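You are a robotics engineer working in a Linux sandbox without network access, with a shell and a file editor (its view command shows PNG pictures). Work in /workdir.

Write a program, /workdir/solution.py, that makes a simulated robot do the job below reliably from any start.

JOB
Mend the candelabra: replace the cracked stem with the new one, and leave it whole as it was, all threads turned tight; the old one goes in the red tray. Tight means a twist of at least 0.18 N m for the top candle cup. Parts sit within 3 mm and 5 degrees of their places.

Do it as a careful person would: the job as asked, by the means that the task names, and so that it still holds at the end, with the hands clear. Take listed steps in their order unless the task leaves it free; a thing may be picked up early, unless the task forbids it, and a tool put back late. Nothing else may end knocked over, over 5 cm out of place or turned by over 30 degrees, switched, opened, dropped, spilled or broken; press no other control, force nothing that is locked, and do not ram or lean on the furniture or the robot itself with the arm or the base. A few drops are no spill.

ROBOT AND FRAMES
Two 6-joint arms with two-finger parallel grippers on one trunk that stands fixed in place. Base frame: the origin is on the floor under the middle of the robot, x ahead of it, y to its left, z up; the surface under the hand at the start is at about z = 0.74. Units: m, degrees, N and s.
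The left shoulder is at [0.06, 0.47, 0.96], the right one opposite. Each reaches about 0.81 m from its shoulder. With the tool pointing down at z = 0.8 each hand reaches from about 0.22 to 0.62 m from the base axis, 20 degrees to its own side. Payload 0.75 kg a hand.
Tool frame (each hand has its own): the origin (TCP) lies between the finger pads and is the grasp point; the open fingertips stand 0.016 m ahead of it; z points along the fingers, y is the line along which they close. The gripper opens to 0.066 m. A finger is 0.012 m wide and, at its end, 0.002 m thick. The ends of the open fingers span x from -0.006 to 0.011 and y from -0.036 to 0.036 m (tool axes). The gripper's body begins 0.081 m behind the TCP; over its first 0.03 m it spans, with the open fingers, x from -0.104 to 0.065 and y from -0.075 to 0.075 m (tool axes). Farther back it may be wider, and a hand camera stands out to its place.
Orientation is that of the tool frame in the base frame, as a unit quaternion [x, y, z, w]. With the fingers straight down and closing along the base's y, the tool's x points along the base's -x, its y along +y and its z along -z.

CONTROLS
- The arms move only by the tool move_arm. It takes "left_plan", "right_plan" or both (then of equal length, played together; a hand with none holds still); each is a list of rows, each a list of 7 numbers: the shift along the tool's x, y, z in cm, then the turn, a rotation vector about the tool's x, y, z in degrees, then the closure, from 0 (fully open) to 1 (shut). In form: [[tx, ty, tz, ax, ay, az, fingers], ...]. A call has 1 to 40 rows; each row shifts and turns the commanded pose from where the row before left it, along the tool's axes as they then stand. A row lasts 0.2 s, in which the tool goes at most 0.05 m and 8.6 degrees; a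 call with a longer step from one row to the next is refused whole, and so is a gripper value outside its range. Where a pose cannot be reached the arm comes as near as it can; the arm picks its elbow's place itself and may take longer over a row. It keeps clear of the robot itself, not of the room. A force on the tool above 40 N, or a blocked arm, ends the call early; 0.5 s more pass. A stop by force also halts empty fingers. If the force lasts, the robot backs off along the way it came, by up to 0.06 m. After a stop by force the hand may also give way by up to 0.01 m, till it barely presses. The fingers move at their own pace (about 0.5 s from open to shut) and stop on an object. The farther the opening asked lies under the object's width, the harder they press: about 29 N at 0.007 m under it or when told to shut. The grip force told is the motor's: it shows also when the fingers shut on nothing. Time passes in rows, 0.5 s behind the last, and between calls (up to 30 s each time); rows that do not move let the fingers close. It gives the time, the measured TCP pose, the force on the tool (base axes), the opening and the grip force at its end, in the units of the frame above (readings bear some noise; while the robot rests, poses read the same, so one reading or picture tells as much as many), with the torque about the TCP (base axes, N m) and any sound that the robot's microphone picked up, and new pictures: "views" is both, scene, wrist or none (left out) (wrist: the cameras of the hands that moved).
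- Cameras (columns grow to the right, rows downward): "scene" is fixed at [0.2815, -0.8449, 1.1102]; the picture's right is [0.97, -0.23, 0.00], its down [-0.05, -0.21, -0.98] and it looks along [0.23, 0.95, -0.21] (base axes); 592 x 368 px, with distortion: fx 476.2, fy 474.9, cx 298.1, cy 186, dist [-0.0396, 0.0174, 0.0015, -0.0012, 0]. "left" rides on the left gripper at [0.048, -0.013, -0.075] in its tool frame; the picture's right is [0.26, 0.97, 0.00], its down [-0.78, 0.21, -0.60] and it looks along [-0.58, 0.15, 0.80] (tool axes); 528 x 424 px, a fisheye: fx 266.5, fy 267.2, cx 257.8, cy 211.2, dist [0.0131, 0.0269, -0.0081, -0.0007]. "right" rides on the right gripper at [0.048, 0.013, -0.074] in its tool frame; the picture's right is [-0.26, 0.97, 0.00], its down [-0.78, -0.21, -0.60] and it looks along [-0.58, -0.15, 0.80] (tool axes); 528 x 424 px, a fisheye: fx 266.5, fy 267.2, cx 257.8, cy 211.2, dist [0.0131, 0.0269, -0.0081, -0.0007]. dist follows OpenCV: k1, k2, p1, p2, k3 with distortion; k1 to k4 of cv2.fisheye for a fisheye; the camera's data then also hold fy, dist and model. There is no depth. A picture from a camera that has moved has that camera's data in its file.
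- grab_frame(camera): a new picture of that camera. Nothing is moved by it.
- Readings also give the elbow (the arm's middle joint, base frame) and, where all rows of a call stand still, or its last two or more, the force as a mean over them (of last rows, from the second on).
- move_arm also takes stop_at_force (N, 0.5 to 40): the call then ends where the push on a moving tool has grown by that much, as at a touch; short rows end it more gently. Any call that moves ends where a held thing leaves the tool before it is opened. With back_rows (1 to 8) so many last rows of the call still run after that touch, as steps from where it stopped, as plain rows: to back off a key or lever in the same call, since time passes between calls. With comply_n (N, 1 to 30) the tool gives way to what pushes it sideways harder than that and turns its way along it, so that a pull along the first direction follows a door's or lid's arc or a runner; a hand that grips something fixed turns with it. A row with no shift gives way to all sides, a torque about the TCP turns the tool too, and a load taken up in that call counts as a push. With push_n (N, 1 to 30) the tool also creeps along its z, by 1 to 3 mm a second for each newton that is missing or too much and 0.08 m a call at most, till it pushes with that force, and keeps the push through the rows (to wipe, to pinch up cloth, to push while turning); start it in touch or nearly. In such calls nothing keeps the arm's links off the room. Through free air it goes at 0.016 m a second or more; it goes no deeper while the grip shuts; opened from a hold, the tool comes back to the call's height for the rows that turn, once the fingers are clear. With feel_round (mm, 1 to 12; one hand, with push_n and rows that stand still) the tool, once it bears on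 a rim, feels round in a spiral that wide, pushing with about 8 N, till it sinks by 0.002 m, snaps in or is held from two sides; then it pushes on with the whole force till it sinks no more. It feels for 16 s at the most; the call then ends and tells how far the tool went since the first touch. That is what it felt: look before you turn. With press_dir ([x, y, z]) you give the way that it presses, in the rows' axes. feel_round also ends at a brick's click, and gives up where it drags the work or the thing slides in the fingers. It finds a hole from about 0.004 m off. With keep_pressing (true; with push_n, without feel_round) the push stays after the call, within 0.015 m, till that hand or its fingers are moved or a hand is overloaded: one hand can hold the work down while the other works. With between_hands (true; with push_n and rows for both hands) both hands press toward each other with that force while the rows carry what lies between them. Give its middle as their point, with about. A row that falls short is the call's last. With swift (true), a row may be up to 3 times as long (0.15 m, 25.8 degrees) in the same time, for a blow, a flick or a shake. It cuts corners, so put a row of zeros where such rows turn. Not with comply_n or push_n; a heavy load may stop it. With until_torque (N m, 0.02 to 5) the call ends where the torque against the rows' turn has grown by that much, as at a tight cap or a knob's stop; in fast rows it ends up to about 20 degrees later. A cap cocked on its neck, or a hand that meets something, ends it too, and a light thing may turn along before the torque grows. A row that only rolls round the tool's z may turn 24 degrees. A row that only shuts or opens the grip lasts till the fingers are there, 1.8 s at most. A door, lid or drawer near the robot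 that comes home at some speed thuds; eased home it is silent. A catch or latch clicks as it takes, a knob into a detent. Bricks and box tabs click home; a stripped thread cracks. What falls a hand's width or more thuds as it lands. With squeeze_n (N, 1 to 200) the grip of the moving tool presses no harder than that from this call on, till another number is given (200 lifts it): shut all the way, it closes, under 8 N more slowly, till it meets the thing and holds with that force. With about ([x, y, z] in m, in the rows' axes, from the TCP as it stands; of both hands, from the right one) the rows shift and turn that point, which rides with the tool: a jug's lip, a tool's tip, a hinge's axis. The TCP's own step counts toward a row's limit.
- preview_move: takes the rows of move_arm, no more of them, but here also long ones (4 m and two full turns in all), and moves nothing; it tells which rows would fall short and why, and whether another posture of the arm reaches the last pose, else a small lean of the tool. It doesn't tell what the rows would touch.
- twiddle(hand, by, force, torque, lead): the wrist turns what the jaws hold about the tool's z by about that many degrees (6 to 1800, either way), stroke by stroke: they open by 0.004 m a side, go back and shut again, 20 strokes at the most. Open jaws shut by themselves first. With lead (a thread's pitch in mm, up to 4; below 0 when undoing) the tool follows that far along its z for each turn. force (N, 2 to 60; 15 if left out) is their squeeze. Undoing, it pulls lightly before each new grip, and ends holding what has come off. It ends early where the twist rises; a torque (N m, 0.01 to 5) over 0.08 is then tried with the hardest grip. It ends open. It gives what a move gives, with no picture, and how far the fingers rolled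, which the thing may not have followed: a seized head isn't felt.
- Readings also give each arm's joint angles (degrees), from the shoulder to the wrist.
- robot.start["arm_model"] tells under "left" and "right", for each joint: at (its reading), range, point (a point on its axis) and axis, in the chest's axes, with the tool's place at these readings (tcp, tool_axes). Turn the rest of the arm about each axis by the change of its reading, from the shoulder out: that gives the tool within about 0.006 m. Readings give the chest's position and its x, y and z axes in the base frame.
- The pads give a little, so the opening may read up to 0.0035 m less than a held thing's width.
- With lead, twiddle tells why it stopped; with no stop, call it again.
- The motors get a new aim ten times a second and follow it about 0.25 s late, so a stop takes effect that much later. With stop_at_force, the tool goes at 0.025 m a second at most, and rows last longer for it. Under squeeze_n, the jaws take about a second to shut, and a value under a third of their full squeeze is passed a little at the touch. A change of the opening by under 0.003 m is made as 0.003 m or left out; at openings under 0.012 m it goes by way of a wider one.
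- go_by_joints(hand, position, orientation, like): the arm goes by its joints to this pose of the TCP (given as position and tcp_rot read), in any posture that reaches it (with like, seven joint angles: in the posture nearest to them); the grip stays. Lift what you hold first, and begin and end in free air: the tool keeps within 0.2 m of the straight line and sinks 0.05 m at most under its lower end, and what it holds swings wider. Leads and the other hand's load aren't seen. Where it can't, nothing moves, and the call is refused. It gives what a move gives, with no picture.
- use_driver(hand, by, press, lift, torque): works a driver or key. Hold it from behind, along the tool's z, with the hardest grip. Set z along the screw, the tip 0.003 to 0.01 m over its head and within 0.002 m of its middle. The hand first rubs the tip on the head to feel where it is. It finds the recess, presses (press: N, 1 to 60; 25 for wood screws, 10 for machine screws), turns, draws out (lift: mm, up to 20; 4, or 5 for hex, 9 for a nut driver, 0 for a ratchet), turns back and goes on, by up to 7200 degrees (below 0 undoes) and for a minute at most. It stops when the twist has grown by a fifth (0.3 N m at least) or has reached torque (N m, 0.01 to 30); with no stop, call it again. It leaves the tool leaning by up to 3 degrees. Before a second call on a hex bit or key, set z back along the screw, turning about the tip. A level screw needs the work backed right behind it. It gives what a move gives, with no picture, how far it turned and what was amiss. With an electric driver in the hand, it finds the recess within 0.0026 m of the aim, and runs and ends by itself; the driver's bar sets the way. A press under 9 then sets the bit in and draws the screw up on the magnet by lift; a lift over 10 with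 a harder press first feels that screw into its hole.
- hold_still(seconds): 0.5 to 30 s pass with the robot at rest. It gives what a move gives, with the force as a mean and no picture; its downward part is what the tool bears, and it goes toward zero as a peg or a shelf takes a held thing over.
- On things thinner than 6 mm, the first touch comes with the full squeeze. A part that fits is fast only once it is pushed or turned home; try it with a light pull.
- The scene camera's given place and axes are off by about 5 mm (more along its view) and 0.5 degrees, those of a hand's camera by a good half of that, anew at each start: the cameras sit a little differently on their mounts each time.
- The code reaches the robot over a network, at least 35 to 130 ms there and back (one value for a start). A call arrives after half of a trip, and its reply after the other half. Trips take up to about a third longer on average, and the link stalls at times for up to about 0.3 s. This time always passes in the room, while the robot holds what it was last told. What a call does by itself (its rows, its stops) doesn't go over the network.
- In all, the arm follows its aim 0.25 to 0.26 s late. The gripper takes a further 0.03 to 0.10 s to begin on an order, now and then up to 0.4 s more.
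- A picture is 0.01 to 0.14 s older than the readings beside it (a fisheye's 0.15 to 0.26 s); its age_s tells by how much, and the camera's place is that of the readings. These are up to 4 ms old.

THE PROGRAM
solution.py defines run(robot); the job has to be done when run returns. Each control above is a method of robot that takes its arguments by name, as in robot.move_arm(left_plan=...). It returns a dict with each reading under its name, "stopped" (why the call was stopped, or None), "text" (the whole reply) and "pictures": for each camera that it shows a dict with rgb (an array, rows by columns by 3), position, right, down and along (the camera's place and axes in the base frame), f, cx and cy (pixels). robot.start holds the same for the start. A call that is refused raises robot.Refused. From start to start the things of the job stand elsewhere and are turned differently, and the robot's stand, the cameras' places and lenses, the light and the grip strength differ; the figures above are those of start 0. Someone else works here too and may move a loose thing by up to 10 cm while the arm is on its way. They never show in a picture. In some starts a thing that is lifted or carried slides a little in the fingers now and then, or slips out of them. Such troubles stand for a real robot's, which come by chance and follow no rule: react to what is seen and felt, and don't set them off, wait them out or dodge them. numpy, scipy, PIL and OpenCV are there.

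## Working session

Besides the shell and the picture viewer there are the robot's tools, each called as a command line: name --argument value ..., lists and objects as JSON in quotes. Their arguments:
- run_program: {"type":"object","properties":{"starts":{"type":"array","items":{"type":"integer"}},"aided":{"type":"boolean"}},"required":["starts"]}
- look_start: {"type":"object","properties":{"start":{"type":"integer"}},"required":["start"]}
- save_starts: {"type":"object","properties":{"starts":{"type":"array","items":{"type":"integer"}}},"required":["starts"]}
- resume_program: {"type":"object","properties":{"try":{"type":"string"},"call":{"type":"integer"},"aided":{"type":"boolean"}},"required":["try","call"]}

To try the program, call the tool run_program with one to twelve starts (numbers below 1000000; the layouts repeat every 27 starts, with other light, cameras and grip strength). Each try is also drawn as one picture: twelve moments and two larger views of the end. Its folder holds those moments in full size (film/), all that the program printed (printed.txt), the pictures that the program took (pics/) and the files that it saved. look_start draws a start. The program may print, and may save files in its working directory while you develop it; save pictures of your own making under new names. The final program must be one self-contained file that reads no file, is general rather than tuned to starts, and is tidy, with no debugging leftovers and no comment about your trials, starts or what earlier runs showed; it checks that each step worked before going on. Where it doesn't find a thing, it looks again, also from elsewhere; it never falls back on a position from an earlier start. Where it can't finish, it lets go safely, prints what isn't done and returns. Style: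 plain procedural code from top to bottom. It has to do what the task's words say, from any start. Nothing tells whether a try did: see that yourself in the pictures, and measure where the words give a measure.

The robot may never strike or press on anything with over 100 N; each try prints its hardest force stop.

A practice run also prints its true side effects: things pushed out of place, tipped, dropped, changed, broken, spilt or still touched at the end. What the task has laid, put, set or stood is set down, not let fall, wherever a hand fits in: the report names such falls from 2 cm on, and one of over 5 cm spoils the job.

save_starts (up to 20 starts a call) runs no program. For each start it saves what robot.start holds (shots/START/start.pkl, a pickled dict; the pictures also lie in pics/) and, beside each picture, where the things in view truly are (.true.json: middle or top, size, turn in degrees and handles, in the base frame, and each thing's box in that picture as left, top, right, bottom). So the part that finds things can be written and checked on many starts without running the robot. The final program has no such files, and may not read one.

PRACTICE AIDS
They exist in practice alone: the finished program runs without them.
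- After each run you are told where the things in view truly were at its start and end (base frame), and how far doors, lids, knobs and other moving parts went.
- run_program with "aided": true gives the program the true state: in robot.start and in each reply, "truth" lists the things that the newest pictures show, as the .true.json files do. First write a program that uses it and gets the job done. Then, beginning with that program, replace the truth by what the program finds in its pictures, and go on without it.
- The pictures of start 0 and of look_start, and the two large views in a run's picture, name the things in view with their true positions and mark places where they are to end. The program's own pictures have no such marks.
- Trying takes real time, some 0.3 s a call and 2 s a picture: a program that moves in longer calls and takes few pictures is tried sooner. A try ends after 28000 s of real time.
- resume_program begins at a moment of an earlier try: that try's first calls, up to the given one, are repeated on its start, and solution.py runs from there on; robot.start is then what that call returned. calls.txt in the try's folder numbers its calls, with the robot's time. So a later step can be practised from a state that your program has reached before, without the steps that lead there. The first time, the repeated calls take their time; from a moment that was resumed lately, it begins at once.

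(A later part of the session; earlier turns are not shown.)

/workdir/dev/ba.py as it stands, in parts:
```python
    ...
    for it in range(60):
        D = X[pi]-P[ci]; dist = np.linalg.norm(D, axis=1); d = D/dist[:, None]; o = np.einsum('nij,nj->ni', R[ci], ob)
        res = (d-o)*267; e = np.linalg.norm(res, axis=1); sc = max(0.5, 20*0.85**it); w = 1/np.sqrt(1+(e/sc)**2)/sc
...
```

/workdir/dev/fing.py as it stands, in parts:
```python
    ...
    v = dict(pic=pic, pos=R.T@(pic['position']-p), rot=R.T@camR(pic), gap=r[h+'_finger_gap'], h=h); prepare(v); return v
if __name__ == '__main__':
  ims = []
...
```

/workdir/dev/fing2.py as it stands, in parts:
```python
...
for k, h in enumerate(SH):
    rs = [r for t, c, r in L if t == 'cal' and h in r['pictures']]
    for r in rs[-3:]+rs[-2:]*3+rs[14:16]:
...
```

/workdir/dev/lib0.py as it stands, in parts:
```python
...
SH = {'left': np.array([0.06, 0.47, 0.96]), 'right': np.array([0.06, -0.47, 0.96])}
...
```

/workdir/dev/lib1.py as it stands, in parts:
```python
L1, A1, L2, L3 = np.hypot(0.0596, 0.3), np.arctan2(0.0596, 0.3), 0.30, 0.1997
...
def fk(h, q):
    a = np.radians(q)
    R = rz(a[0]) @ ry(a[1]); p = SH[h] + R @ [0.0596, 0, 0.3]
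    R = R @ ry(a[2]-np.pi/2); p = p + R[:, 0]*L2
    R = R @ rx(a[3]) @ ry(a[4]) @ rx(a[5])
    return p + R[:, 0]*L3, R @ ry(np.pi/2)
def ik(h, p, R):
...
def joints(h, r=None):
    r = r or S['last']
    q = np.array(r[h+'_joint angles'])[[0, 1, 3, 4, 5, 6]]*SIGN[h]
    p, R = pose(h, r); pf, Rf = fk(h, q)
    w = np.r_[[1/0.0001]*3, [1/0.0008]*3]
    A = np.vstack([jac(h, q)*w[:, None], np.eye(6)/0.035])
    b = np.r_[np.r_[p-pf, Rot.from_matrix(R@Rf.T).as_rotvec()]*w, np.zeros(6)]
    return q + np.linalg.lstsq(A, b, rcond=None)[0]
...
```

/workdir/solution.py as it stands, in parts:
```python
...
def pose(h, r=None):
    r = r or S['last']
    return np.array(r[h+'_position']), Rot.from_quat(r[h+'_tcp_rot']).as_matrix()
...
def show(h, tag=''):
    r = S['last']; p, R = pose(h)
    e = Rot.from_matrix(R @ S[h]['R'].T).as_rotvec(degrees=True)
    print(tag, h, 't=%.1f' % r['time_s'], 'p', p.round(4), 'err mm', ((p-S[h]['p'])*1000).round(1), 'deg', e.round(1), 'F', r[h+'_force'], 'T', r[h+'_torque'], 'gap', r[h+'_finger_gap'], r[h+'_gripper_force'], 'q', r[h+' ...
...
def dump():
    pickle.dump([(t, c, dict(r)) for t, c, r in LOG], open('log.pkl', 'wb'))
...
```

View /workdir/dev/m.png

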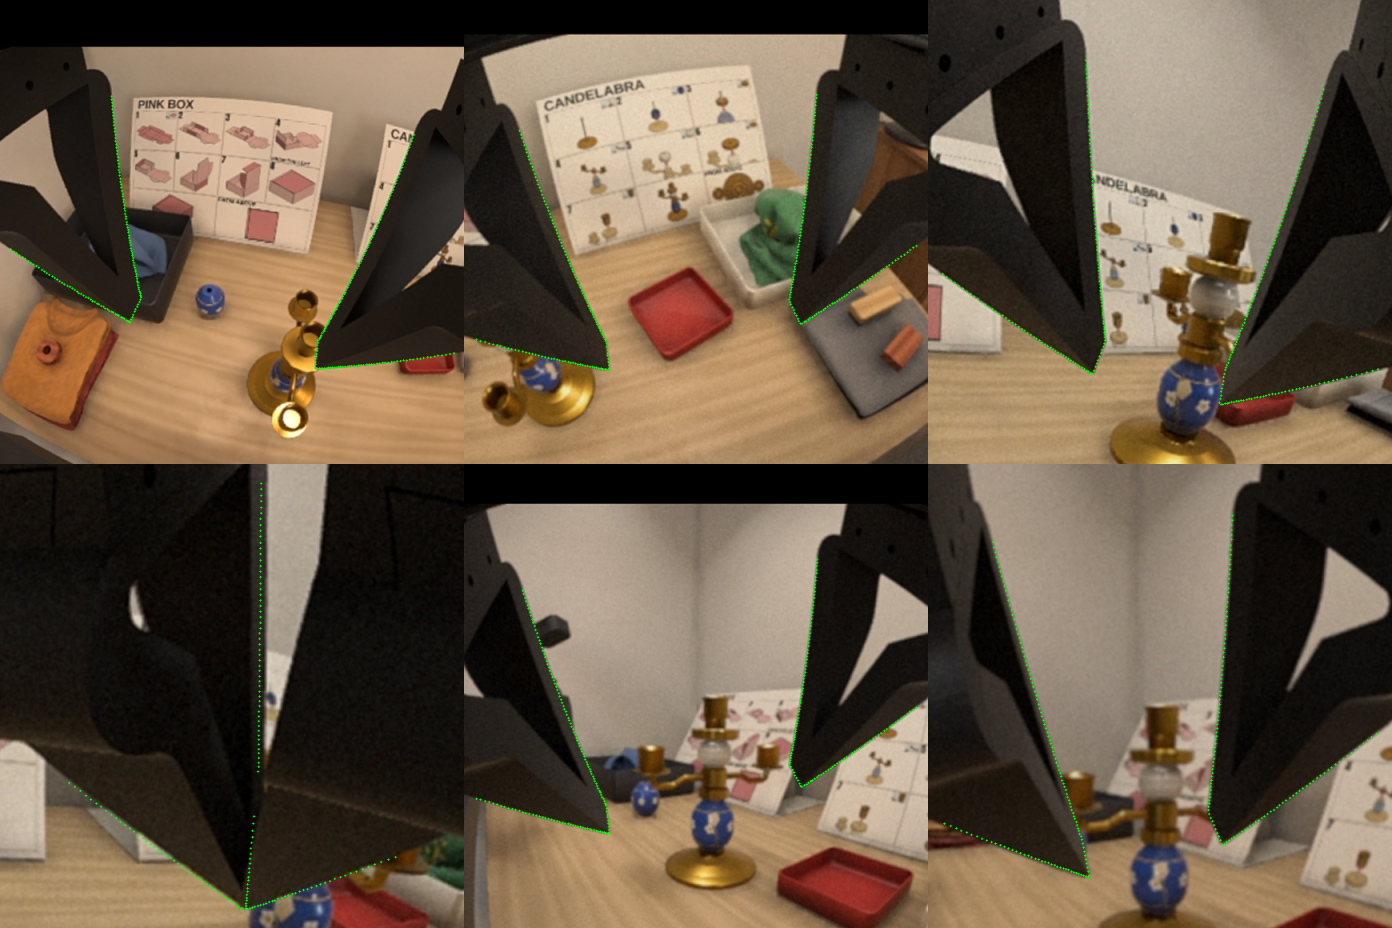

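```bash
cd /workdir; cat > dev/fric.py <<'EOF'
import sys; sys.path.insert(0, 'dev')
from ba import *
for run in ['005_start2', '003_start1']:
  L = pickle.load(open(f'runs/{run}/log.pkl', 'rb'))
  for h in SH:
    D = []; prev = None
    for t, c, r in L:
        if 'time_s' not in r: continue
        qc = ik(h, c[h]['p'], c[h]['R']); q = joints(h, r)
        if prev is not None and t in ('cal', 'side', 'near') and not np.allclose(prev['p'], c[h]['p']):
            Rm = c[h]['R']@Rot.from_rotvec(0.15*Rot.from_matrix(c[h]['R'].T@prev['R']).as_rotvec()).as_matrix()
            dq = qc-ik(h, 0.85*c[h]['p']+0.15*prev['p'], Rm)
            p, R = fk(h, q); w = p-R[:, 2]*L3; rw = np.hypot(*(w-SH[h])[:2]); rt = np.hypot(*(p-SH[h])[:2]); re = L1*np.sin(np.radians(q[1])+A1)
            D.append(np.r_[dq, qc-q, re, rw, rt])
        prev = c[h]
    D = np.array(D)
    for j in (0, 1, 2, 4):
        for s in (1, -1):
            m = D[:, j]*s > 0.5; load = [D[m, 14], 0.3*D[m, 12]+0.75*D[m, 13]+0.25*D[m, 14], 0.75*D[m, 13]+0.25*D[m, 14]-D[m, 12], 0, D[m, 14]-D[m, 13]][j]; o = np.argsort(load)
            if m.any(): print(run, h, j, s, ' '.join('%.2f:%.2f' % a for a in zip(load[o], D[m, 6+j][o])))
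EOF
python3 dev/fric.py
```

```text
005_start2 left 0 1 0.47:-0.11 0.47:-1.47 0.53:0.14
005_start2 left 0 -1 0.47:1.25 0.47:-0.10 0.52:0.10
005_start2 left 1 1 0.32:6.35 0.33:4.88 0.44:6.66 0.44:6.60 0.58:0.20 0.63:4.87
005_start2 left 1 -1 0.25:-7.42 0.25:2.68 0.31:5.52 0.31:5.33 0.41:5.54 0.53:6.25
005_start2 left 2 1 0.21:-5.35 0.24:-3.39 0.28:-5.29 0.31:-5.85 0.32:-9.10
005_start2 left 2 -1 0.20:-6.39 0.25:-2.30 0.30:-0.11 0.31:-7.06 0.31:-6.98
005_start2 left 4 1 0.01:-0.12 0.09:0.22 0.09:0.23 0.14:5.11 0.14:6.17 0.16:0.58 0.16:0.93
005_start2 left 4 -1 0.07:2.69 0.11:0.41 0.12:-0.14 0.16:0.55 0.18:2.29
005_start2 right 0 1 0.47:0.64 0.48:-3.09 0.53:0.75 0.55:0.74
005_start2 right 0 -1 0.48:4.09 0.48:0.38
005_start2 right 1 1 0.32:14.45 0.34:9.83 0.43:18.87 0.43:18.73 0.62:5.67 0.62:9.37
005_start2 right 1 -1 0.24:5.86 0.24:14.53 0.32:13.46 0.34:16.42 0.40:17.62 0.52:26.63
005_start2 right 2 1 0.22:-17.70 0.25:-15.87 0.28:-18.65 0.31:-21.49 0.32:-41.98
005_start2 right 2 -1 0.21:-18.78 0.25:-13.89 0.28:-7.06 0.31:-23.35 0.31:-23.47
005_start2 right 4 1 0.02:3.80 0.10:4.94 0.10:5.13 0.15:8.18 0.15:4.97 0.17:7.13 0.17:8.37
005_start2 right 4 -1 0.08:18.04 0.12:6.85 0.12:5.27 0.17:7.55 0.18:11.87
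003_start1 left 0 1 0.40:0.20
003_start1 left 1 1 0.30:0.30 0.32:0.28 0.33:0.83 0.35:0.91 0.45:0.69
003_start1 left 1 -1 0.26:-0.46 0.28:-0.66 0.30:0.07
003_start1 left 2 1 0.26:0.58 0.32:0.32
003_start1 left 2 -1 0.26:-0.72 0.28:-0.72
003_start1 left 4 1 0.16:-0.43 0.16:-0.10
003_start1 left 4 -1 0.16:-0.26 0.16:-0.71 0.16:-0.26 0.16:-0.37 0.16:-0.88
003_start1 right 0 -1 0.53:-0.04
003_start1 right 1 1 0.44:0.14 0.47:0.31 0.48:0.54 0.49:0.41 0.50:0.42 0.62:0.27
003_start1 right 1 -1 0.45:-0.96 0.47:-1.01
003_start1 right 2 1 0.28:0.25 0.32:0.18
003_start1 right 2 -1 0.28:-0.62 0.32:-0.29
003_start1 right 4 1 0.16:0.12 0.16:-0.29
003_start1 right 4 -1 0.16:-0.20 0.16:-0.50 0.16:-0.10 0.16:-0.47 0.16:-0.04 0.16:-0.15
```

```bash
cd /workdir; mkdir -p src; cat > src/a_arm.py <<'EOF'
from types import SimpleNamespace as Record

import cv2
import numpy as np
from scipy.optimize import least_squares
from scipy.spatial import ConvexHull
from scipy.spatial.transform import Rotation


class GiveUp(Exception):
    """A step cannot be finished."""


# ---------------------------------------------------------------- geometry

UP = np.array([0.0, 0.0, 1.0])
FLAT = np.array([1.0, 1.0, 0.0])
UPRIGHT = np.eye(3)
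MM = 0.001
DEG = np.pi / 180


def norm(v):
    return np.linalg.norm(v, axis=-1)


def unit(v):
    return v / (norm(v)[..., None] + 1e-12)


def rot_x(a):
    return np.array([[1, 0, 0], [0, np.cos(a), -np.sin(a)], [0, np.sin(a), np.cos(a)]])


def rot_y(a):
    return np.array([[np.cos(a), 0, np.sin(a)], [0, 1, 0], [-np.sin(a), 0, np.cos(a)]])


def rot_z(a):
    return np.array([[np.cos(a), -np.sin(a), 0], [np.sin(a), np.cos(a), 0], [0, 0, 1]])


def turned(vector):
    return Rotation.from_rotvec(vector).as_matrix()


def turn_of(rot):
    return Rotation.from_matrix(rot).as_rotvec()


def heading(angle):
    return np.array([np.cos(angle), np.sin(angle), 0.0])


def bearing(v):
    return np.arctan2(v[1], v[0])


def wrapped(angle, period=2 * np.pi):
    return (angle + period / 2) % period - period / 2


def at_height(pos, z):
    return np.array([pos[0], pos[1], z])


# ---------------------------------------------------------------- kinematics

UPPER_ARM = np.array([0.0596, 0.0, 0.30])
FOREARM = 0.30
HAND = 0.1997
WRIST_REACH = 0.592
JOINTS = [0, 1, 3, 4, 5, 6]
JOINT_SIGNS = {"left": np.array([-1, 1, 1, -1, 1, -1]), "right": np.ones(6)}


def chain(arm, q):
    """TCP pose at joint angles q, and a point on and the direction of each joint axis."""
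    upper = rot_z(q[0]) @ rot_y(q[1])
    elbow = arm.shoulder + upper @ UPPER_ARM
    fore = upper @ rot_y(q[2] - np.pi / 2) @ rot_x(q[3])
    wrist = elbow + FOREARM * fore[:, 0]
    hand = fore @ rot_y(q[4]) @ rot_x(q[5])
    points = np.array([arm.shoulder, arm.shoulder, elbow, wrist, wrist, wrist])
    axes = np.array([UP, upper[:, 1], upper[:, 1], fore[:, 0], fore[:, 1], hand[:, 0]])
    return wrist + HAND * hand[:, 0], hand @ rot_y(np.pi / 2), points, axes


def joints_near(arm, pos, rot, seed, damping=0.008, rounds=3):
    """Joint angles near the seed for a TCP pose, by damped least squares."""
    q = seed.copy()
    weight = np.array([1, 1, 1, 0.12, 0.12, 0.12])
    for _ in range(rounds):
        tcp, axes_now, points, axes = chain(arm, q)
        slope = np.hstack([np.cross(axes, tcp - points), axes]) * weight
        miss = np.r_[pos - tcp, turn_of(rot @ axes_now.T)] * weight
        q += np.linalg.solve(slope @ slope.T + damping ** 2 * np.eye(6), slope @ miss + damping ** 2 * (seed - q))
    return q


def stretch(arm, pos, rot):
    """Distance from shoulder to wrist that a TCP pose needs."""
    return norm(pos - HAND * rot[:, 2] - arm.shoulder)


def joints_for(arm, pos, rot):
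    """Elbow-up joint angles for a TCP pose."""
    wrist = pos - HAND * rot[:, 2] - arm.shoulder
    span, upper, bend = norm(wrist), norm(UPPER_ARM), np.arctan2(UPPER_ARM[0], UPPER_ARM[2])
    at_shoulder = np.arccos(np.clip((upper ** 2 + span ** 2 - FOREARM ** 2) / (2 * upper * span), -1, 1))
    at_elbow = np.arccos(np.clip((upper ** 2 + FOREARM ** 2 - span ** 2) / (2 * upper * FOREARM), -1, 1))
    shoulder = np.pi / 2 - bend - np.arcsin(wrist[2] / span) - at_shoulder
    elbow = np.pi + bend - at_elbow
    rest = (rot_z(bearing(wrist)) @ rot_y(shoulder + elbow - np.pi / 2)).T @ rot @ rot_y(-np.pi / 2)
    usual = 0.4 * arm.posture[3]
    twist = usual + wrapped(np.arctan2(rest[1, 0], -rest[2, 0]) - usual, np.pi)
    rest = rot_x(twist).T @ rest
    return np.array([bearing(wrist), shoulder, elbow, twist,
                     np.arctan2(-rest[2, 0], rest[0, 0]), np.arctan2(-rest[1, 2], rest[1, 1])])


def facing(arm, pos, pitch, roll=0.0, swing=0.0):
    """Tool axes that point away from the shoulder and pitch below level, turned aside by swing."""
    return rot_z(bearing(pos - arm.shoulder) + swing) @ rot_y(np.pi / 2 + pitch) @ rot_z(roll)


# ---------------------------------------------------------------- moving

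OPENING = 0.066


def read_pose(reply, name):
    return np.array(reply[name + "_position"]), Rotation.from_quat(reply[name + "_tcp_rot"]).as_matrix()


def new_arm(robot, name):
    """What is known of one arm; the joint offsets and the camera's mount are calibrated later."""
    start, picture = robot.start, robot.start["pictures"][name]
    pos, rot = read_pose(start, name)
    camera = Rotation.from_matrix(np.column_stack([picture[k] for k in ("right", "down", "along")])).as_matrix()
    arm = Record(robot=robot, name=name, offset=np.zeros(6), trim=np.zeros((2, 6)), closure=0.0, held=None,
                 shoulder=np.add(start["arm_model"][name]["point"][1], start["chest position"]),
                 eye=rot.T @ (picture["position"] - pos), eye_rot=rot.T @ camera)
    take_readings(arm, start)
    arm.aim, arm.posture = arm.q.copy(), arm.q.copy()
    return arm


def take_readings(arm, reply):
    """Update the joint readings and the corrected TCP pose of an arm."""
    coarse = np.array(reply[arm.name + "_joint angles"])[JOINTS] * JOINT_SIGNS[arm.name] * DEG
    arm.q = joints_near(arm, *read_pose(reply, arm.name), coarse, damping=0.15, rounds=1)
    arm.pos, arm.rot = chain(arm, arm.q + arm.offset)[:2]
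    arm.gap = reply[arm.name + "_finger_gap"]
    arm.force = np.array(reply.get(arm.name + "_mean force", reply[arm.name + "_force"]))
    arm.torque = np.array(reply[arm.name + "_torque"])


def send(arm, aims, closures=None, **options):
    """Play joint aims as rows of move_arm. Tells why the move was stopped, if it was."""
    closures = [arm.closure] * len(aims) if closures is None else closures
    pos, rot = chain(arm, arm.aim)[:2]
    rows = []
    for aim, closure in zip(aims, closures):
        new_pos, new_rot = chain(arm, aim)[:2]
        rows.append(np.r_[100 * rot.T @ (new_pos - pos), turn_of(rot.T @ new_rot) / DEG, closure].round(5).tolist())
        pos, rot = new_pos, new_rot
    arm.aim, arm.closure = aims[-1], closures[-1]
    for first in range(0, len(rows), 40):
        reply = arm.robot.move_arm(**{arm.name + "_plan": rows[first:first + 40]}, **options)
        take_readings(arm, reply)
        if reply["stopped"]:
            arm.aim, arm.posture = arm.q.copy(), arm.q + arm.offset
            return reply["stopped"]
    return None


def friction_lead(arm, q, way):
    """How far each joint's aim must be ahead to move it the given way (+1, -1, or 0 to rest)."""
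    tcp, _, points, _ = chain(arm, q)
    elbow, wrist, tip = (np.array([points[2], points[3], tcp]) - arm.shoulder) @ heading(q[0])
    lever = 0.75 * wrist + 0.25 * tip
    band = np.array([0.17, 0.3 + 0.9 * (lever + 0.3 * elbow), 0.2 + 0.8 * (lever - elbow), 0.1, 0.1, 0.1]) * DEG
    return way * band + (1 + way) / 2 * arm.trim[0] + (1 - way) / 2 * arm.trim[1]


def follow(arm, path, learn=True, **options):
    """Follow true joint angles from path[0] on, leading each joint by its friction, then let the joints rest."""
    aims, way = [], np.zeros(6)
    moves = np.ptp(path, axis=0) > 0.04 * DEG
    for before, q in zip(path, path[1:]):
        way = np.sign(q - before) * moves
        aims.append(q - arm.offset + friction_lead(arm, q, way))
    aims += [aims[-1], path[-1] - arm.offset + friction_lead(arm, path[-1], 0 * way)]
    arm.posture = path[-1]
    stopped = send(arm, aims, **options)
    if learn and not stopped:
        miss = np.clip(path[-1] - posture_now(arm), -0.6 * DEG, 0.6 * DEG)
        arm.trim = np.clip(arm.trim + miss * moves * (0.35 + 0.25 * np.array([way, -way])), -1.5 * DEG, 1.5 * DEG)
    return stopped


def posture_now(arm):
    return joints_near(arm, arm.pos, arm.rot, arm.posture)


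def glide(arm, pos, rot=None, step=0.035, **options):
    """Move the TCP to a pose, at most step far in each row."""
    first = posture_now(arm)
    start, start_rot = chain(arm, first)[:2]
    sweep = wrapped(bearing(pos - arm.shoulder) - bearing(start - arm.shoulder))
    rot = rot_z(sweep) @ start_rot if rot is None else rot
    if stretch(arm, pos, rot) > WRIST_REACH + 0.01:
        raise GiveUp("a place is out of the %s arm's reach" % arm.name)
    turn = norm(turn_of(rot @ start_rot.T))
    last = joints_for(arm, pos, rot)
    if turn < 5 * DEG and max(abs(first[4]), abs(last[4])) < 45 * DEG and abs(first[3]) < 25 * DEG:
        last = joints_near(arm, pos, rot, np.r_[last[:3], first[3], last[4], first[5]])
    count = int(max(norm(pos - start) / step, turn / (6 * DEG), abs(last - first).max() / (7 * DEG))) + 1
    path = [first]
    for part in np.arange(1, count + 1) / count:
        seed = first + part * (last - first)
        between = (1 - part) * (start - arm.shoulder) + part * rot_z(-sweep) @ (pos - arm.shoulder)
        axes = rot_z(part * sweep) @ start_rot
        axes = turned(part * turn_of(rot @ (rot_z(sweep) @ start_rot).T)) @ axes if turn < 5 * DEG else chain(arm, seed)[1]
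        path.append(joints_near(arm, arm.shoulder + rot_z(part * sweep) @ between, axes, seed))
    return follow(arm, path, **options)


def nudge(arm, shift, **options):
    """Shift the TCP a little with the three big joints alone."""
    first = posture_now(arm)
    tcp, _, points, axes = chain(arm, first)
    slope = np.cross(axes, tcp - points)[:3]
    change = np.linalg.solve(slope @ slope.T + 1e-4 * np.eye(3), slope @ shift)
    return follow(arm, [first, first + np.r_[change, 0, 0, 0]], **options)


def settle(arm, pos, within, height_within=2 * MM, tries=5):
    """Nudge the TCP until it reads close enough to pos."""
    for _ in range(tries):
        miss = pos - arm.pos
        if norm(miss * FLAT) < within and abs(miss[2]) < height_within:
            return
        nudge(arm, miss)


def set_gap(arm, gap, **options):
    send(arm, [arm.aim], [float(np.clip(1 - gap / OPENING, 0, 1))], **options)


EOF
cat > src/b_vision.py <<'EOF'
# ---------------------------------------------------------------- shapes (in mm, as unions of convex pieces)

def solid(points, colour):
    points = np.array(points, float) * MM
    return Record(points=points, planes=np.unique(ConvexHull(points).equations.round(5), axis=0), colour=colour)


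def lathed(profile, colour, sides=36, x=0.0):
    """A solid of revolution from (radius, height) pairs."""
    angles = np.arange(sides) * 2 * np.pi / sides
    return solid([(x + r * np.cos(a), r * np.sin(a), z) for r, z in profile for a in angles], colour)


def tube(a, b, radius):
    """A brass tube between two (x, z) points."""
    ball = [radius * rot_z(i * np.pi / 4) @ rot_y(j * np.pi / 4) @ UP for i in range(8) for j in range(5)]
    return solid([point + (x, 0, z) for x, z in (a, b) for point in ball], "brass")


def branch(side):
    """One arm of the arm piece with its saucer and candle cup."""
    bends = [(side * x, z) for x, z in [(13, 12), (34, 14), (49, 3), (66, 3), (75, 11), (76, 23)]]
    return [lathed([(21, 24.8), (20.7, 27)], "brass", 24, 76 * side),
            lathed([(14.1, 27), (14.1, 44)], "brass", 24, 76 * side),
            lathed([(14.1, 44), (15.4, 46.9)], "brass", 24, 76 * side)] + [tube(a, b, 3.9) for a, b in zip(bends, bends[1:])]


def placed(shape, pos, rot=UPRIGHT):
    """A shape moved to a pose."""
    result = []
    for piece in shape:
        normals = piece.planes[:, :3] @ rot.T
        result.append(Record(points=piece.points @ rot.T + pos, colour=piece.colour,
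                             planes=np.column_stack([normals, piece.planes[:, 3] - normals @ pos])))
    return result


ROD_HEIGHT = 185 * MM
FOOT = [lathed([(57.6, 0), (58, 1.4), (58, 3.5), (57.6, 6), (44, 12), (22, 19)], "brass", 48),
        lathed([(14.4, 22), (16.3, 25), (16.1, 28)], "brass")]
ROD = [lathed([(4, 28), (4, 185)], "steel", 24)]
STEM = [lathed([(11.5, 0), (18.3, 6), (23.7, 15), (25.9, 25), (26, 33), (25.3, 43), (21, 52), (16, 59.5), (11.2, 65)],
               "blue")]
COLLAR = [lathed([(15.6, 0), (17.7, 1.5), (17.7, 12.5), (15.8, 14)], "brass")]
ARMS = [lathed([(14.6, 0), (14.6, 24)], "brass")] + branch(1) + branch(-1)
BALL = [lathed([(10.2, 0), (16.2, 4.5), (19.2, 10), (19.9, 16), (19, 22), (15.6, 27.5), (9.8, 32)], "white")]
PAN = [lathed([(25.8, 0), (27.8, 1.2), (27.8, 10.8), (25.8, 12)], "brass", 12)]
CUP = [lathed([(10.6, 0), (12.1, 1.2), (12.1, 12)], "brass"),
       lathed([(12.1, 12), (14.1, 14), (14.1, 33)], "brass"),
       lathed([(14.1, 33), (15.3, 36)], "brass")]
FINGER_END = np.array([(-1.2, 0, 16), (5.8, 0.1, 16.4), (-1, 2, 16), (8.9, 0.3, 16.7),
                       (-26.1, 6.8, -54), (17.1, 3.2, -32), (18.7, 21.3, -32), (-12, 22, -54)])
FINGER_ROOT = np.array([(17, 3, -32), (19, 22, -32), (30, 4, -46), (30, 36, -46), (30, 4, -62), (30, 36, -62),
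                        (-26, 7, -54), (-26, 30, -62)])
FINGERS = {side: [solid(points * (1, side, 1), "dark") for points in (FINGER_END, FINGER_ROOT)] for side in (1, -1)}


# ---------------------------------------------------------------- pictures

def look(arm):
    """A picture of the arm's camera with what is needed to measure in it."""
    picture = arm.robot.grab_frame(camera=arm.name)["pictures"][arm.name]
    return as_view(arm, picture)


def as_view(arm, picture):
    rgb = picture["rgb"].astype(np.float32)
    rgb *= 150 / max(np.percentile(rgb[::4, ::4, 1], 75), 10)
    smooth = cv2.GaussianBlur(rgb, (0, 0), 0.6)
    opponent = smooth @ np.array([[1, 1, 1], [1.5, -1.5, 0], [1.2, 1.2, -2.4]], np.float32).T / 3
    view = Record(arm=arm, q=arm.q.copy(), gap=arm.gap, picture=picture, smooth=smooth, opponent=opponent, maps={})
    place_camera(view)
    return view


def place_camera(view):
    """Work out where the camera and the fingers were, by the arm's present calibration."""
    arm = view.arm
    view.tcp, view.tool = chain(arm, view.q + arm.offset)[:2]
    view.pos, view.rot = view.tcp + view.tool @ arm.eye, view.tool @ arm.eye_rot
    view.fingers = fingers_at(view.tcp, view.tool, view.gap)


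def fingers_at(pos, rot, gap):
    return [piece for side in (1, -1) for piece in placed(FINGERS[side], pos + side * gap / 2 * rot[:, 1], rot)]


def fisheye_gain(picture, angle):
    k, square = picture["dist"], angle * angle
    return 1 + square * (k[0] + square * (k[1] + square * (k[2] + square * k[3])))


def project(view, points):
    """Pixels of points in the base frame."""
    picture, local = view.picture, (points - view.pos) @ view.rot
    off_axis = np.hypot(local[..., 0], local[..., 1]) + 1e-12
    angle = np.minimum(np.arctan2(off_axis, local[..., 2]), 1.6)
    scale = angle * fisheye_gain(picture, angle) / off_axis
    return local[..., :2] * scale[..., None] * (picture["f"], picture["fy"]) + (picture["cx"], picture["cy"])


def camera_rays(picture, pixels):
    """Unit rays of pixels in the camera's own axes."""
    flat = (pixels - (picture["cx"], picture["cy"])) / (picture["f"], picture["fy"])
    angle = bent = norm(flat) + 1e-12
    for _ in range(8):
        angle = bent / fisheye_gain(picture, angle)
    return np.concatenate([flat * (np.sin(angle) / bent)[..., None], np.cos(angle)[..., None]], axis=-1)


def in_picture(view, pixels):
    rows, columns = view.smooth.shape[:2]
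    centred = norm(pixels - (view.picture["cx"], view.picture["cy"])) < 1.08 * view.picture["f"]
    return centred & (pixels > 4).all(-1) & (pixels < (columns - 5, rows - 5)).all(-1)


def sample(image, pixels):
    """Image values at a 2-D array of pixels."""
    return cv2.remap(image, pixels.astype(np.float32), None, cv2.INTER_LINEAR, borderMode=cv2.BORDER_REPLICATE)


def tints(view):
    """Log ratios red to green and green to blue of each pixel."""
    logs = np.log(cv2.GaussianBlur(view.smooth, (0, 0), 0.8) + 6)
    return logs[..., :2] - logs[..., 1:]


def colour_map(view, colour):
    """How well each pixel fits a colour, from 0 to 1, judged against the table's tint."""
    if colour not in view.maps:
        def above(value, edge, width):
            return np.clip(0.5 + (value - edge) / width, 0, 1)
        red, yellow = np.moveaxis(tints(view) - view.arm.table_tint, -1, 0)
        light = view.smooth.max(axis=2)
        if colour == "brass":
            fit = above(yellow, 0.3, 0.3) * above(-red, -0.55, 0.2)
        elif colour == "blue":
            fit = above(-yellow, 0.55, 0.25)
        elif colour == "red":
            fit = above(red, 0.45, 0.2) * above(-yellow, -0.1, 0.2)
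        elif colour == "wood":
            fit = above(-abs(red), -0.1, 0.06) * above(-abs(yellow - 0.03), -0.15, 0.08) * above(light, 70, 20)
        elif colour == "dark":
            fit = above(-light, -70, 30)
        else:
            fit = above(-red - yellow, 0.12, 0.12) * above(yellow, -0.55, 0.2) * above(light, 45, 30)
        view.maps[colour] = fit.astype(np.float32)
    return view.maps[colour]


def edge_map(view):
    """Edge direction of each pixel as a doubled-angle vector, near length 1 on a clear edge."""
    if "edges" not in view.maps:
        gx, gy = (cv2.Sobel(view.opponent, cv2.CV_32F, *order, scale=1 / 8) for order in ((1, 0), (0, 1)))
        xx, yy, xy = (cv2.GaussianBlur((a * b).sum(axis=2), (0, 0), 0.9) for a, b in ((gx, gx), (gy, gy), (gx, gy)))
        view.maps["edges"] = np.dstack([xx - yy, 2 * xy]) / (xx + yy + 12)[..., None]
    return view.maps["edges"]


# ---------------------------------------------------------------- fitting shapes to pictures

def hidden(eye, points, piece, margin):
    """Which points lie in or behind a convex piece, seen from the eye."""
    middle = piece.points.mean(axis=0)
    result = norm(np.cross(unit(points - eye), middle - eye)) < norm(piece.points - middle).max() + margin
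    rate = (points[result] - eye) @ piece.planes[:, :3].T + 1e-15
    crossing = -(piece.planes[:, :3] @ eye + piece.planes[:, 3] - margin) / rate
    enters = np.where(rate < 0, crossing, 0).max(axis=1, initial=0)
    result[result] = enters < np.where(rate > 0, crossing, 1).min(axis=1, initial=1)
    return result


def outline(view, shape, blockers=(), spacing=2.5):
    """Visible silhouette of a placed shape: points, their pixels, outward normals and colours."""
    points, tangents, owner = [], [], []
    for index, piece in enumerate(shape):
        rays = piece.points - view.pos
        ahead = unit(rays.mean(axis=0))
        right = unit(np.cross(view.rot[:, 1], ahead))
        flat = rays @ np.column_stack([right, np.cross(ahead, right)]) / np.maximum(rays @ ahead, MM)[:, None]
        loop = cv2.convexHull((1000 * flat).astype(np.float32), returnPoints=False).ravel()
        loop = np.r_[loop, loop[0]]
        length = np.r_[0, np.cumsum(norm(np.diff(unit(rays[loop]), axis=0)))] * view.picture["f"]
        part, side = np.modf(np.interp(np.arange(spacing / 2, length[-1], spacing), length, np.arange(len(loop))))
        a, b = piece.points[loop[side.astype(int)]], piece.points[loop[side.astype(int) + 1]]
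        points.append(a + (b - a) * part[:, None])
        tangents.append(unit(b - a))
        owner.append(np.full(len(a), index))
    points, tangents, owner = map(np.concatenate, (points, tangents, owner))
    pixels = project(view, points)
    normals = unit(project(view, points + 1e-5 * tangents) - pixels)[:, ::-1] * (1, -1)
    seen = in_picture(view, pixels)
    for index, piece in enumerate(shape):
        seen &= (owner == index) | ~hidden(view.pos, points, piece, 0.4 * MM)
    for piece in [*blockers, *view.fingers]:
        seen &= ~hidden(view.pos, points, piece, 1 * MM)
    colours = np.array([piece.colour for piece in shape])[owner]
    return Record(points=points[seen], pixels=pixels[seen], normals=normals[seen], colours=colours[seen])


def match_scores(view, line, shifts):
    """How well an outline fits the picture's edges and colours at each of some shifts."""
    if len(line.points) < 12:
        return np.zeros(len(shifts))
    pixels = project(view, line.points + shifts[:, None])
    nx, ny = line.normals.T
    edge = (sample(edge_map(view), pixels) * np.column_stack([nx * nx - ny * ny, 2 * nx * ny])).sum(axis=2)
    inside = np.zeros_like(edge)
    for colour in set(line.colours):
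        own = line.colours == colour
        inside[:, own] = sample(colour_map(view, colour), pixels[:, own] - 2.5 * line.normals[own])
    return ((np.maximum(edge, -0.2) * (0.3 + 0.5 * inside) + 0.2 * inside) * in_picture(view, pixels)).mean(axis=1)


def edge_offsets(view, line, reach):
    """For each outline point, the distance in pixels along its normal to the best edge, and that edge's weight."""
    steps = np.arange(-reach - 1, reach + 1.01, 0.5)
    across = line.pixels[:, None] + line.normals[:, None] * steps[:, None]
    along = (line.normals[:, ::-1] * (1, -1))[:, None]
    profile = sum(sample(view.opponent, across + k * along) for k in (-1.2, 0, 1.2)) / 3
    slope = norm(profile[:, 2:] - profile[:, :-2])
    before, here, after = slope[:, :-2], slope[:, 1:-1], slope[:, 2:]
    peak = (here >= before) & (here > after)
    best = np.arange(len(peak)), (peak * np.sqrt(here) / (1 + (steps[2:-2] / reach) ** 2)).argmax(axis=1)
    between = (after - before)[best] / np.maximum((2 * here - before - after)[best], 1e-6)
    return steps[2:-2][best[1]] + 0.25 * np.clip(between, -1, 1), peak[best] * np.clip((here[best] - 1.5) / 4, 0, 1)


def refine(views, shape, pos, rot, slack, blockers=(), reaches=(4, 3, 2, 2, 2)):
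    """Pull a shape's pose onto the edges in the views; slack holds its expected error in shift and turn."""
    moved = np.zeros(6)
    prior = 1 / np.square(slack)
    for reach in reaches:
        normal, pull, support = np.diag(prior), -prior * moved, []
        for view in views:
            line = outline(view, placed(shape, pos, rot), blockers)
            if len(line.points) < 12:
                continue
            offset, weight = edge_offsets(view, line, reach)
            slope = ((project(view, line.points + 1e-5 * np.eye(3)[:, None]) - line.pixels) * line.normals).sum(2).T / 1e-5
            slope = np.hstack([slope, np.cross(line.points - pos, slope)])
            support.extend(weight * (abs(offset) < 1))
            weight = weight / (1 + (offset / (0.4 * reach)) ** 2) ** 2
            normal += slope.T @ (slope * weight[:, None])
            pull += slope.T @ (offset * weight)
        change = np.linalg.solve(normal, pull)
        moved += change
        pos, rot = pos + change[:3], turned(change[3:]) @ rot
    score = np.mean([match_scores(v, outline(v, placed(shape, pos, rot), blockers), np.zeros((1, 3)))[0] for v in views])
    return Record(pos=pos, rot=rot, score=score, support=np.mean(support) if support else 0.0, count=len(support))


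def best_shift(view, shape, pos, rot, span, rise, blockers):
    """The shift of a shape, within span sideways and rise in height, at which it fits the view best."""
    line = outline(view, placed(shape, pos, rot), blockers, spacing=4)
    if len(line.points) < 12:
        return 0.0, pos
    middle = line.points.mean(axis=0)
    distance, ahead = norm(middle - view.pos), unit(middle - view.pos)
    across = unit(np.cross(ahead, UP))
    pitch = 1.8 * distance / view.picture["f"]
    deep = pitch * distance / norm(np.cross(line.points - middle, ahead)).max()
    extent = np.hypot(span, rise)
    ticks = [size * np.arange(-int(extent / size), int(extent / size) + 1) for size in (pitch, pitch, min(deep, 2 * rise))]
    shifts = np.stack(np.meshgrid(*ticks), axis=-1).reshape(-1, 3) @ np.array([across, np.cross(across, ahead), ahead])
    shifts = shifts[(norm(shifts * FLAT) <= span) & (abs(shifts[:, 2]) <= rise)]
    scores = np.concatenate([match_scores(view, line, shifts[k:k + 2000]) for k in range(0, len(shifts), 2000)])
    return scores.max(), pos + shifts[scores.argmax()]


def locate(view, shape, pos, rots=(UPRIGHT,), span=8 * MM, rise=3 * MM, lean=0.3 * DEG, blockers=()):
    """Find a shape near a pose; rots lists the orientations to try."""
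    trials = [(*best_shift(view, shape, pos, rot, span, rise, blockers), rot) for rot in rots]
    _, pos, rot = max(trials, key=lambda trial: trial[0])
    return refine([view], shape, pos, rot, [span, span, rise, lean, lean, 5 * DEG], blockers)


# ---------------------------------------------------------------- calibration

def calibrate_mount(arm, views):
    """Find where the camera sits on the hand from the outline of the fingers."""
    steady = as_view(arm, dict(views[0].picture, rgb=np.max([view.smooth for view in views], axis=0)))
    steady.pos, steady.rot, steady.fingers = arm.eye, arm.eye_rot, []
    fingers = fingers_at(np.zeros(3), UPRIGHT, views[0].gap)
    ends, roots = fingers[::2], placed(fingers[1::2], 4 * MM * UP)
    _, shift = best_shift(steady, ends, np.zeros(3), UPRIGHT, 12 * MM, 10 * MM, roots)
    fit = refine([steady], ends, shift, UPRIGHT, [3 * MM] * 3 + [0.25 * DEG] * 3, placed(roots, shift))
    if fit.support < 0.6:
        raise GiveUp("the %s camera does not show its fingers" % arm.name)
    arm.eye, arm.eye_rot = fit.rot.T @ (arm.eye - fit.pos), fit.rot.T @ arm.eye_rot


def features(view):
    """Rays and descriptors of the distinct spots of the room in a view."""
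    dark = cv2.morphologyEx((view.smooth.max(axis=2) < 65).astype(np.uint8), cv2.MORPH_OPEN, np.ones((5, 5)))
    grey = np.clip(view.smooth.mean(axis=2), 0, 255).astype(np.uint8)
    spots, marks = cv2.SIFT_create(900, contrastThreshold=0.015).detectAndCompute(grey, 1 - cv2.dilate(dark, np.ones((13, 13))))
    if len(spots) < 2:
        return np.zeros((2, 3)), np.zeros((2, 128))
    rays = camera_rays(view.picture, np.array([spot.pt for spot in spots]) - 0.25)
    return rays, np.sqrt(marks / marks.sum(axis=1, keepdims=True))


def shared_rays(one, other):
    """Rays of the spots that two views both show."""
    distance = 2 - 2 * one[1] @ other[1].T
    order = np.argsort(distance, axis=1)
    index, first, second = np.arange(len(distance)), order[:, 0], order[:, 1]
    clear = (distance[index, first] < 0.6 * distance[index, second]) & (distance.argmin(axis=0)[first] == index)
    a, b = one[0][clear], other[0][first[clear]]
    if len(a) < 15:
        return a[:0], b[:0]
    _, agree = cv2.findEssentialMat(a[:, :2] / a[:, 2:], b[:, :2] / b[:, 2:], np.eye(3), cv2.RANSAC, 0.999, 0.005)
    agree = np.zeros(len(a), bool) if agree is None or agree.sum() < 14 else agree.ravel() > 0
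    return a[agree], b[agree]


def calibrate_joints(arms, views):
    """Find the joint offsets at which the rays to the same spots meet. Tells the share of rays that do."""
    spots = [features(view) for view in views]
    pairs = [(i, j, *shared_rays(spots[i], spots[j])) for i in range(len(views)) for j in range(i)]
    one, other = (np.concatenate([np.full(len(pair[2]), pair[k]) for pair in pairs]) for k in (0, 1))
    rays_one, rays_other = (np.concatenate([pair[k] for pair in pairs]) for k in (2, 3))
    index = [[arm.name for arm in arms].index(view.arm.name) for view in views]

    def misses(x):
        eyes, axes = [], []
        for view, k in zip(views, index):
            pos, rot = chain(view.arm, view.q + x[6 * k:6 * k + 6] * DEG)[:2]
            eyes.append(pos + rot @ view.arm.eye)
            axes.append(rot @ view.arm.eye_rot)
        eyes, axes = np.array(eyes), np.array(axes)
        base = unit(eyes[one] - eyes[other])
        a, b = np.einsum("nij,nj->ni", axes[one], rays_one), np.einsum("nij,nj->ni", axes[other], rays_other)
        gap = (np.cross(a, b) * base).sum(axis=1) / np.hypot(norm(np.cross(a, base)), norm(np.cross(b, base)))
        return np.r_[gap * views[0].picture["f"], x / 10]

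    x = np.concatenate([arm.offset for arm in arms]) / DEG
    for scale in (10, 2, 0.6):
        x = least_squares(misses, x, loss="cauchy", f_scale=scale).x
    for arm, offset in zip(arms, x.reshape(-1, 6) * DEG):
        arm.posture = arm.posture + offset - arm.offset
        arm.offset = offset
        arm.pos, arm.rot = chain(arm, arm.q + offset)[:2]
    for view in views:
        place_camera(view)
    return np.sum(abs(misses(x)[:len(one)]) < 1) / max(len(one), 200)


EOF
cat > dev/wrap.py <<'EOF'


# ======== dev wrapper: logging and replay
import sys as _sys, pickle as _pk, time as _time, traceback as _tb
class _Stop(BaseException): pass
class _Robot:
    def __init__(self, robot, replay=None, upto=0):
        self._r = robot; self.log = []; self.n = 0; self.upto = upto
        self.old = _pk.load(open('/workdir/runs/%s/log.pkl' % replay, 'rb')) if replay else None
        self.start = self.old[0][2] if replay else dict(robot.start)
        self.log.append(('start', {}, self.start)); self.last = self.start
        self.Refused = robot.Refused if robot else type('Refused', (Exception,), {})
    def __getattr__(self, name):
        def call(**kw):
            if self.n < self.upto and self.n + 1 < len(self.old):
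                nm, k, r = self.old[self.n + 1]
                if nm != name or [a for a in k if 'plan' in a] != [a for a in kw if 'plan' in a] or k.get('camera') != kw.get('camera'):
                    print('REPLAY MISMATCH at', self.n + 1, nm, name); raise _Stop()
            elif self._r is None: raise _Stop()
            else: r = dict(getattr(self._r, name)(**kw))
            self.n += 1; self.log.append((name, kw, r))
            if 'time_s' in r: self.last = r
            if r.get('truth'): self.truth = {t['name']: t for t in r['truth']}
            extra = [l for l in r['text'].split('\n') if not l.startswith(('left', 'right', 'time_s', 'chest', 'taken'))]
            if r.get('stopped') or extra: say('!!', r.get('stopped'), extra)
            return r
        return call
def say(*a):
    print('[%d %.0fs]' % (_R.n, _R.last['time_s']), *a)
def mm(v): return (np.asarray(v)*1000).round(1)
def dg(v): return (np.asarray(v)/DEG).round(2)
def _hook(name, fn):
    if name not in globals(): return
    orig = globals()[name]
    def f(*a, **k):
        r = orig(*a, **k); fn(r, *a, **k); return r
    globals()[name] = f
_FITS = []
def _on_refine(r, views, shape, pos, rot, slack, blockers=(), **k):
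    _FITS.append((_R.n, [(v.picture['rgb'], outline(v, placed(shape, r.pos, r.rot), blockers).pixels) for v in views]))
    say('  fit#%d' % (len(_FITS)-1), ''.join(v.arm.name[0] for v in views), '%s%d' % (shape[0].colour, len(shape)), mm(r.pos), 'tilt', dg(r.rot[:2, 2]).round(1), 'yaw %.0f sc %.2f sup %.2f n %d' % (bearing(r.rot[:, 0])/DEG, r.score, r.support, r.count))
_hook('refine', _on_refine)
_hook('follow', lambda r, arm, path, **k: say('    mv', arm.name[0], len(path)-1, mm(arm.pos), 'err', mm(arm.pos-chain(arm, path[-1])[0]), 'dq', dg(posture_now(arm)-path[-1]), 'q', dg(arm.q).round(0), 'F', arm.force.round(1), 'gap', mm(arm.gap)))
_hook('set_gap', lambda r, arm, gap, **k: say('    gap', arm.name[0], mm(gap), '->', mm(arm.gap), mm(arm.pos)))
_hook('calibrate_joints', lambda r, arms, views: say('calib', r, [dg(a.offset) for a in arms]))
_run = run
def run(robot, replay=REPLAY):
    global _R
    np.set_printoptions(suppress=True, precision=3, linewidth=220)
    _R = _Robot(robot, *replay); t0 = _time.time(); out = _sys.stdout
    if robot: _sys.stdout = open('out.txt', 'w', buffering=1)
    try: _run(_R)
    except _Stop: pass
    except Exception: out.write(_tb.format_exc()[-700:])
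    finally:
        _sys.stdout = out
        if robot:
            _pk.dump(_R.log, open('log.pkl', 'wb'))
            idx = {id(p['rgb']): (i, c) for i, e in enumerate(_R.log) for c, p in e[2].get('pictures', {}).items()}
            _pk.dump([(n, [(idx.get(id(im), im), px) for im, px in vs]) for n, vs in _FITS], open('fits.pkl', 'wb'))
            print(''.join([l for l in open('out.txt') if not l.startswith('[')][-3:])[-400:], 'real %.0f s cpu %.0f' % (_time.time()-t0, _time.process_time()))
EOF
cat > dev/build.sh <<'EOF'
#!/bin/bash
# usage: build.sh "extra files" [replay_run upto]
cd /workdir
cat src/a_arm.py src/b_vision.py $1 > solution.py
if [ -n "$2" ]; then echo "REPLAY = ('$2', $3)" >> solution.py; else echo "REPLAY = ()" >> solution.py; fi
cat dev/wrap.py >> solution.py
python3 -m py_compile solution.py
EOF
chmod +x dev/build.sh
cat > dev/fits.py <<'EOF'
# usage: fits.py run cols scale idx...   (idx: fit number, or cN for the picture of call N)
import sys, pickle, numpy as np, cv2
def draw(im, px, label, half=None):
    im = np.clip(im, 0, 255).astype(np.uint8)
    if len(px): c = (px.min(0)+px.max(0))/2; r = half or np.ptp(px, axis=0).max()/2*1.15+15
    else: c = np.array([im.shape[1]/2, im.shape[0]/2]); r = half or im.shape[1]/2
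    s = 290/r*(-1 if im.shape[1] == 528 else 1); M = np.array([[s, 0, 290-c[0]*s], [0, s, 290-c[1]*s]])
    out = cv2.warpAffine(im, M, (580, 580), flags=cv2.INTER_CUBIC)
    for p in px@M[:, :2].T+M[:, 2]: cv2.circle(out, (int(round(p[0])), int(round(p[1]))), 1, (0, 255, 0), -1)
    cv2.putText(out, label, (5, 24), 0, 0.8, (255, 255, 0), 2); return out
def sheet(ims, cols, scale):
    while len(ims) % cols: ims.append(np.zeros_like(ims[0]))
    W = np.vstack([np.hstack(ims[i:i+cols]) for i in range(0, len(ims), cols)])
    cv2.imwrite('/workdir/dev/m.png', cv2.resize(W, None, fx=scale, fy=scale, interpolation=cv2.INTER_AREA)[..., ::-1])
if __name__ == '__main__':
    import glob
    d = glob.glob('/workdir/runs/%s*' % sys.argv[1])[0]; L = pickle.load(open(d+'/log.pkl', 'rb')); F = pickle.load(open(d+'/fits.pkl', 'rb')); ims = []
    for a in sys.argv[4:]:
        if a[0] in 'cz':
            for c, p in L[int(a[1:])][2]['pictures'].items(): ims.append(draw(p['rgb'], np.zeros((0, 2)), a, 110 if a[0] == 'z' else None))
        else:
            for im, px in F[int(a)][1]: ims.append(draw(L[im[0]][2]['pictures'][im[1]]['rgb'] if isinstance(im, tuple) else im, px, a))
    sheet(ims, int(sys.argv[2]), float(sys.argv[3]))
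EOF
cat > dev/e4.py <<'EOF'
SURVEY = {"left": [(0.36, -62, 1.06, 72), (0.40, -20, 1.06, 78), (0.36, -5, 1.04, 55), (0.34, -42, 1.02, 48)],
          "right": [(0.44, 66, 1.06, 76), (0.40, 28, 1.06, 66), (0.46, 52, 1.02, 46)]}
def run(robot):
    left, right = arms = [new_arm(robot, name) for name in ("left", "right")]
    views = []
    for arm in (right, left):
        own = [as_view(arm, robot.start["pictures"][arm.name])]
        for radius, angle, height, pitch in SURVEY[arm.name]:
            pos = at_height(arm.shoulder + radius * heading(angle * DEG), height)
            glide(arm, pos, facing(arm, pos, pitch * DEG))
            own.append(look(arm))
        arm.table_tint = np.zeros(2)
        calibrate_mount(arm, own)
        views += own
    calibrate_joints(arms, views)
    c = np.array([t for t in robot.start['truth'] if t['name'] == 'candelabra foot'][0]['centre']); c[2] = 0.74
    shape = FOOT + placed(STEM, 28*MM*UP) + placed(COLLAR, 93*MM*UP) + placed(BALL, 131*MM*UP) + placed(PAN, 163*MM*UP) + placed(CUP, 175*MM*UP)
    for arm in (right, left):
        for back, z, pitch in [(0.08, 0.99, 62), (0.16, 0.92, 38)]:
            pos = at_height(c - back*unit((c-arm.shoulder)*FLAT), z)
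            while stretch(arm, pos, facing(arm, pos, pitch*DEG)) > 0.57: pos -= 0.01*unit((c-arm.shoulder)*FLAT)
            glide(arm, pos, facing(arm, pos, pitch*DEG)); views.append(look(arm))
    for k in range(2):
        for arm in arms:
            v = [v for v in views if v.arm is arm][1]
            arm.table_tint = np.median(sample(tints(v), project(v, np.mgrid[0.3:0.6:0.01, -0.2:0.3:0.01, 0.74:0.75:1].T[0])).reshape(-1, 2), axis=0); say(arm.table_tint)
        for v in views: locate(v, shape, c, span=25*MM, rise=12*MM)
        if k == 0: calibrate_joints(arms, views)
    if not MORE: return
    arm = left
    for pitch, z in [(40, 1.0), (90, 0.99)]:
        pos = at_height(c, z); glide(arm, at_height(arm.pos, z)); glide(arm, pos, facing(arm, pos, pitch*DEG)); settle(arm, pos, 0.5*MM)
        for d in [(2, 0, 0), (0, -1.5, 0), (-1, 1, 0)]:
            say('target', d); settle(arm, pos+np.array(d)*MM, 0.5*MM)
        for dz in [20, -10, -10, -5]:
            glide(arm, arm.pos+dz*MM*UP, step=5*MM)
MORE = True
EOF
dev/build.sh dev/e4.py
```

```text
(no output)
```

run_program --starts '[11]' --aided true

```text
start 11: the program ran to its end; ended at 96 s after 61 calls; force stops 0; side effects: none; picture: runs/006_start11/film.png
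truly, at the start (base frame, m): candelabra foot middle [0.398, 0.098, 0.833], turned -41.0 degrees; new stem middle [0.466, 0.265, 0.773], turned -113.0 degrees; brass collar middle [0.398, 0.098, 0.84], turned -41.0 degrees; brass arm piece middle [0.398, 0.098, 0.87], turned -41.0 degrees; white china ball middle [0.398, 0.098, 0.887], turned -41.0 degrees; brass drip pan middle [0.398, 0.098, 0.909], turned -41.0 degrees; top candle cup middle [0.398, 0.098, 0.933], turned -41.0 degrees; cracked stem middle [0.398, 0.098, 0.8], turned -41.0 degrees; scrap tray top [0.496, -0.159, 0.744], turned -94.0 degrees; red tray middle [0.496, -0.159, 0.754], turned -94.0 degrees; cedar ring middle [0.335, 0.505, 0.79], turned -81.0 degrees
truly, at the end (base frame, m): candelabra foot middle [0.398, 0.098, 0.833], turned -41.0 degrees; new stem middle [0.466, 0.265, 0.773], turned -113.0 degrees; brass collar middle [0.398, 0.098, 0.84], turned -41.0 degrees; brass arm piece middle [0.398, 0.098, 0.87], turned -41.0 degrees; white china ball middle [0.398, 0.098, 0.887], turned -41.0 degrees; brass drip pan middle [0.398, 0.098, 0.909], turned -41.0 degrees; top candle cup middle [0.398, 0.098, 0.933], turned -41.0 degrees; cracked stem middle [0.398, 0.098, 0.8], turned -41.0 degrees; scrap tray top [0.496, -0.159, 0.744], turned -94.0 degrees; red tray middle [0.496, -0.159, 0.754], turned -94.0 degrees; folded grey shorts middle [0.336, -0.432, 0.763], turned -89.0 degrees; cedar block middle [0.295, -0.435, 0.779], turned -73.0 degrees; brush middle [0.37, -0.435, 0.784], turned -88.0 degrees; folded black shorts middle [0.323, -0.442, 0.747], turned -91.0 degrees
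 real 140 s cpu 10
```

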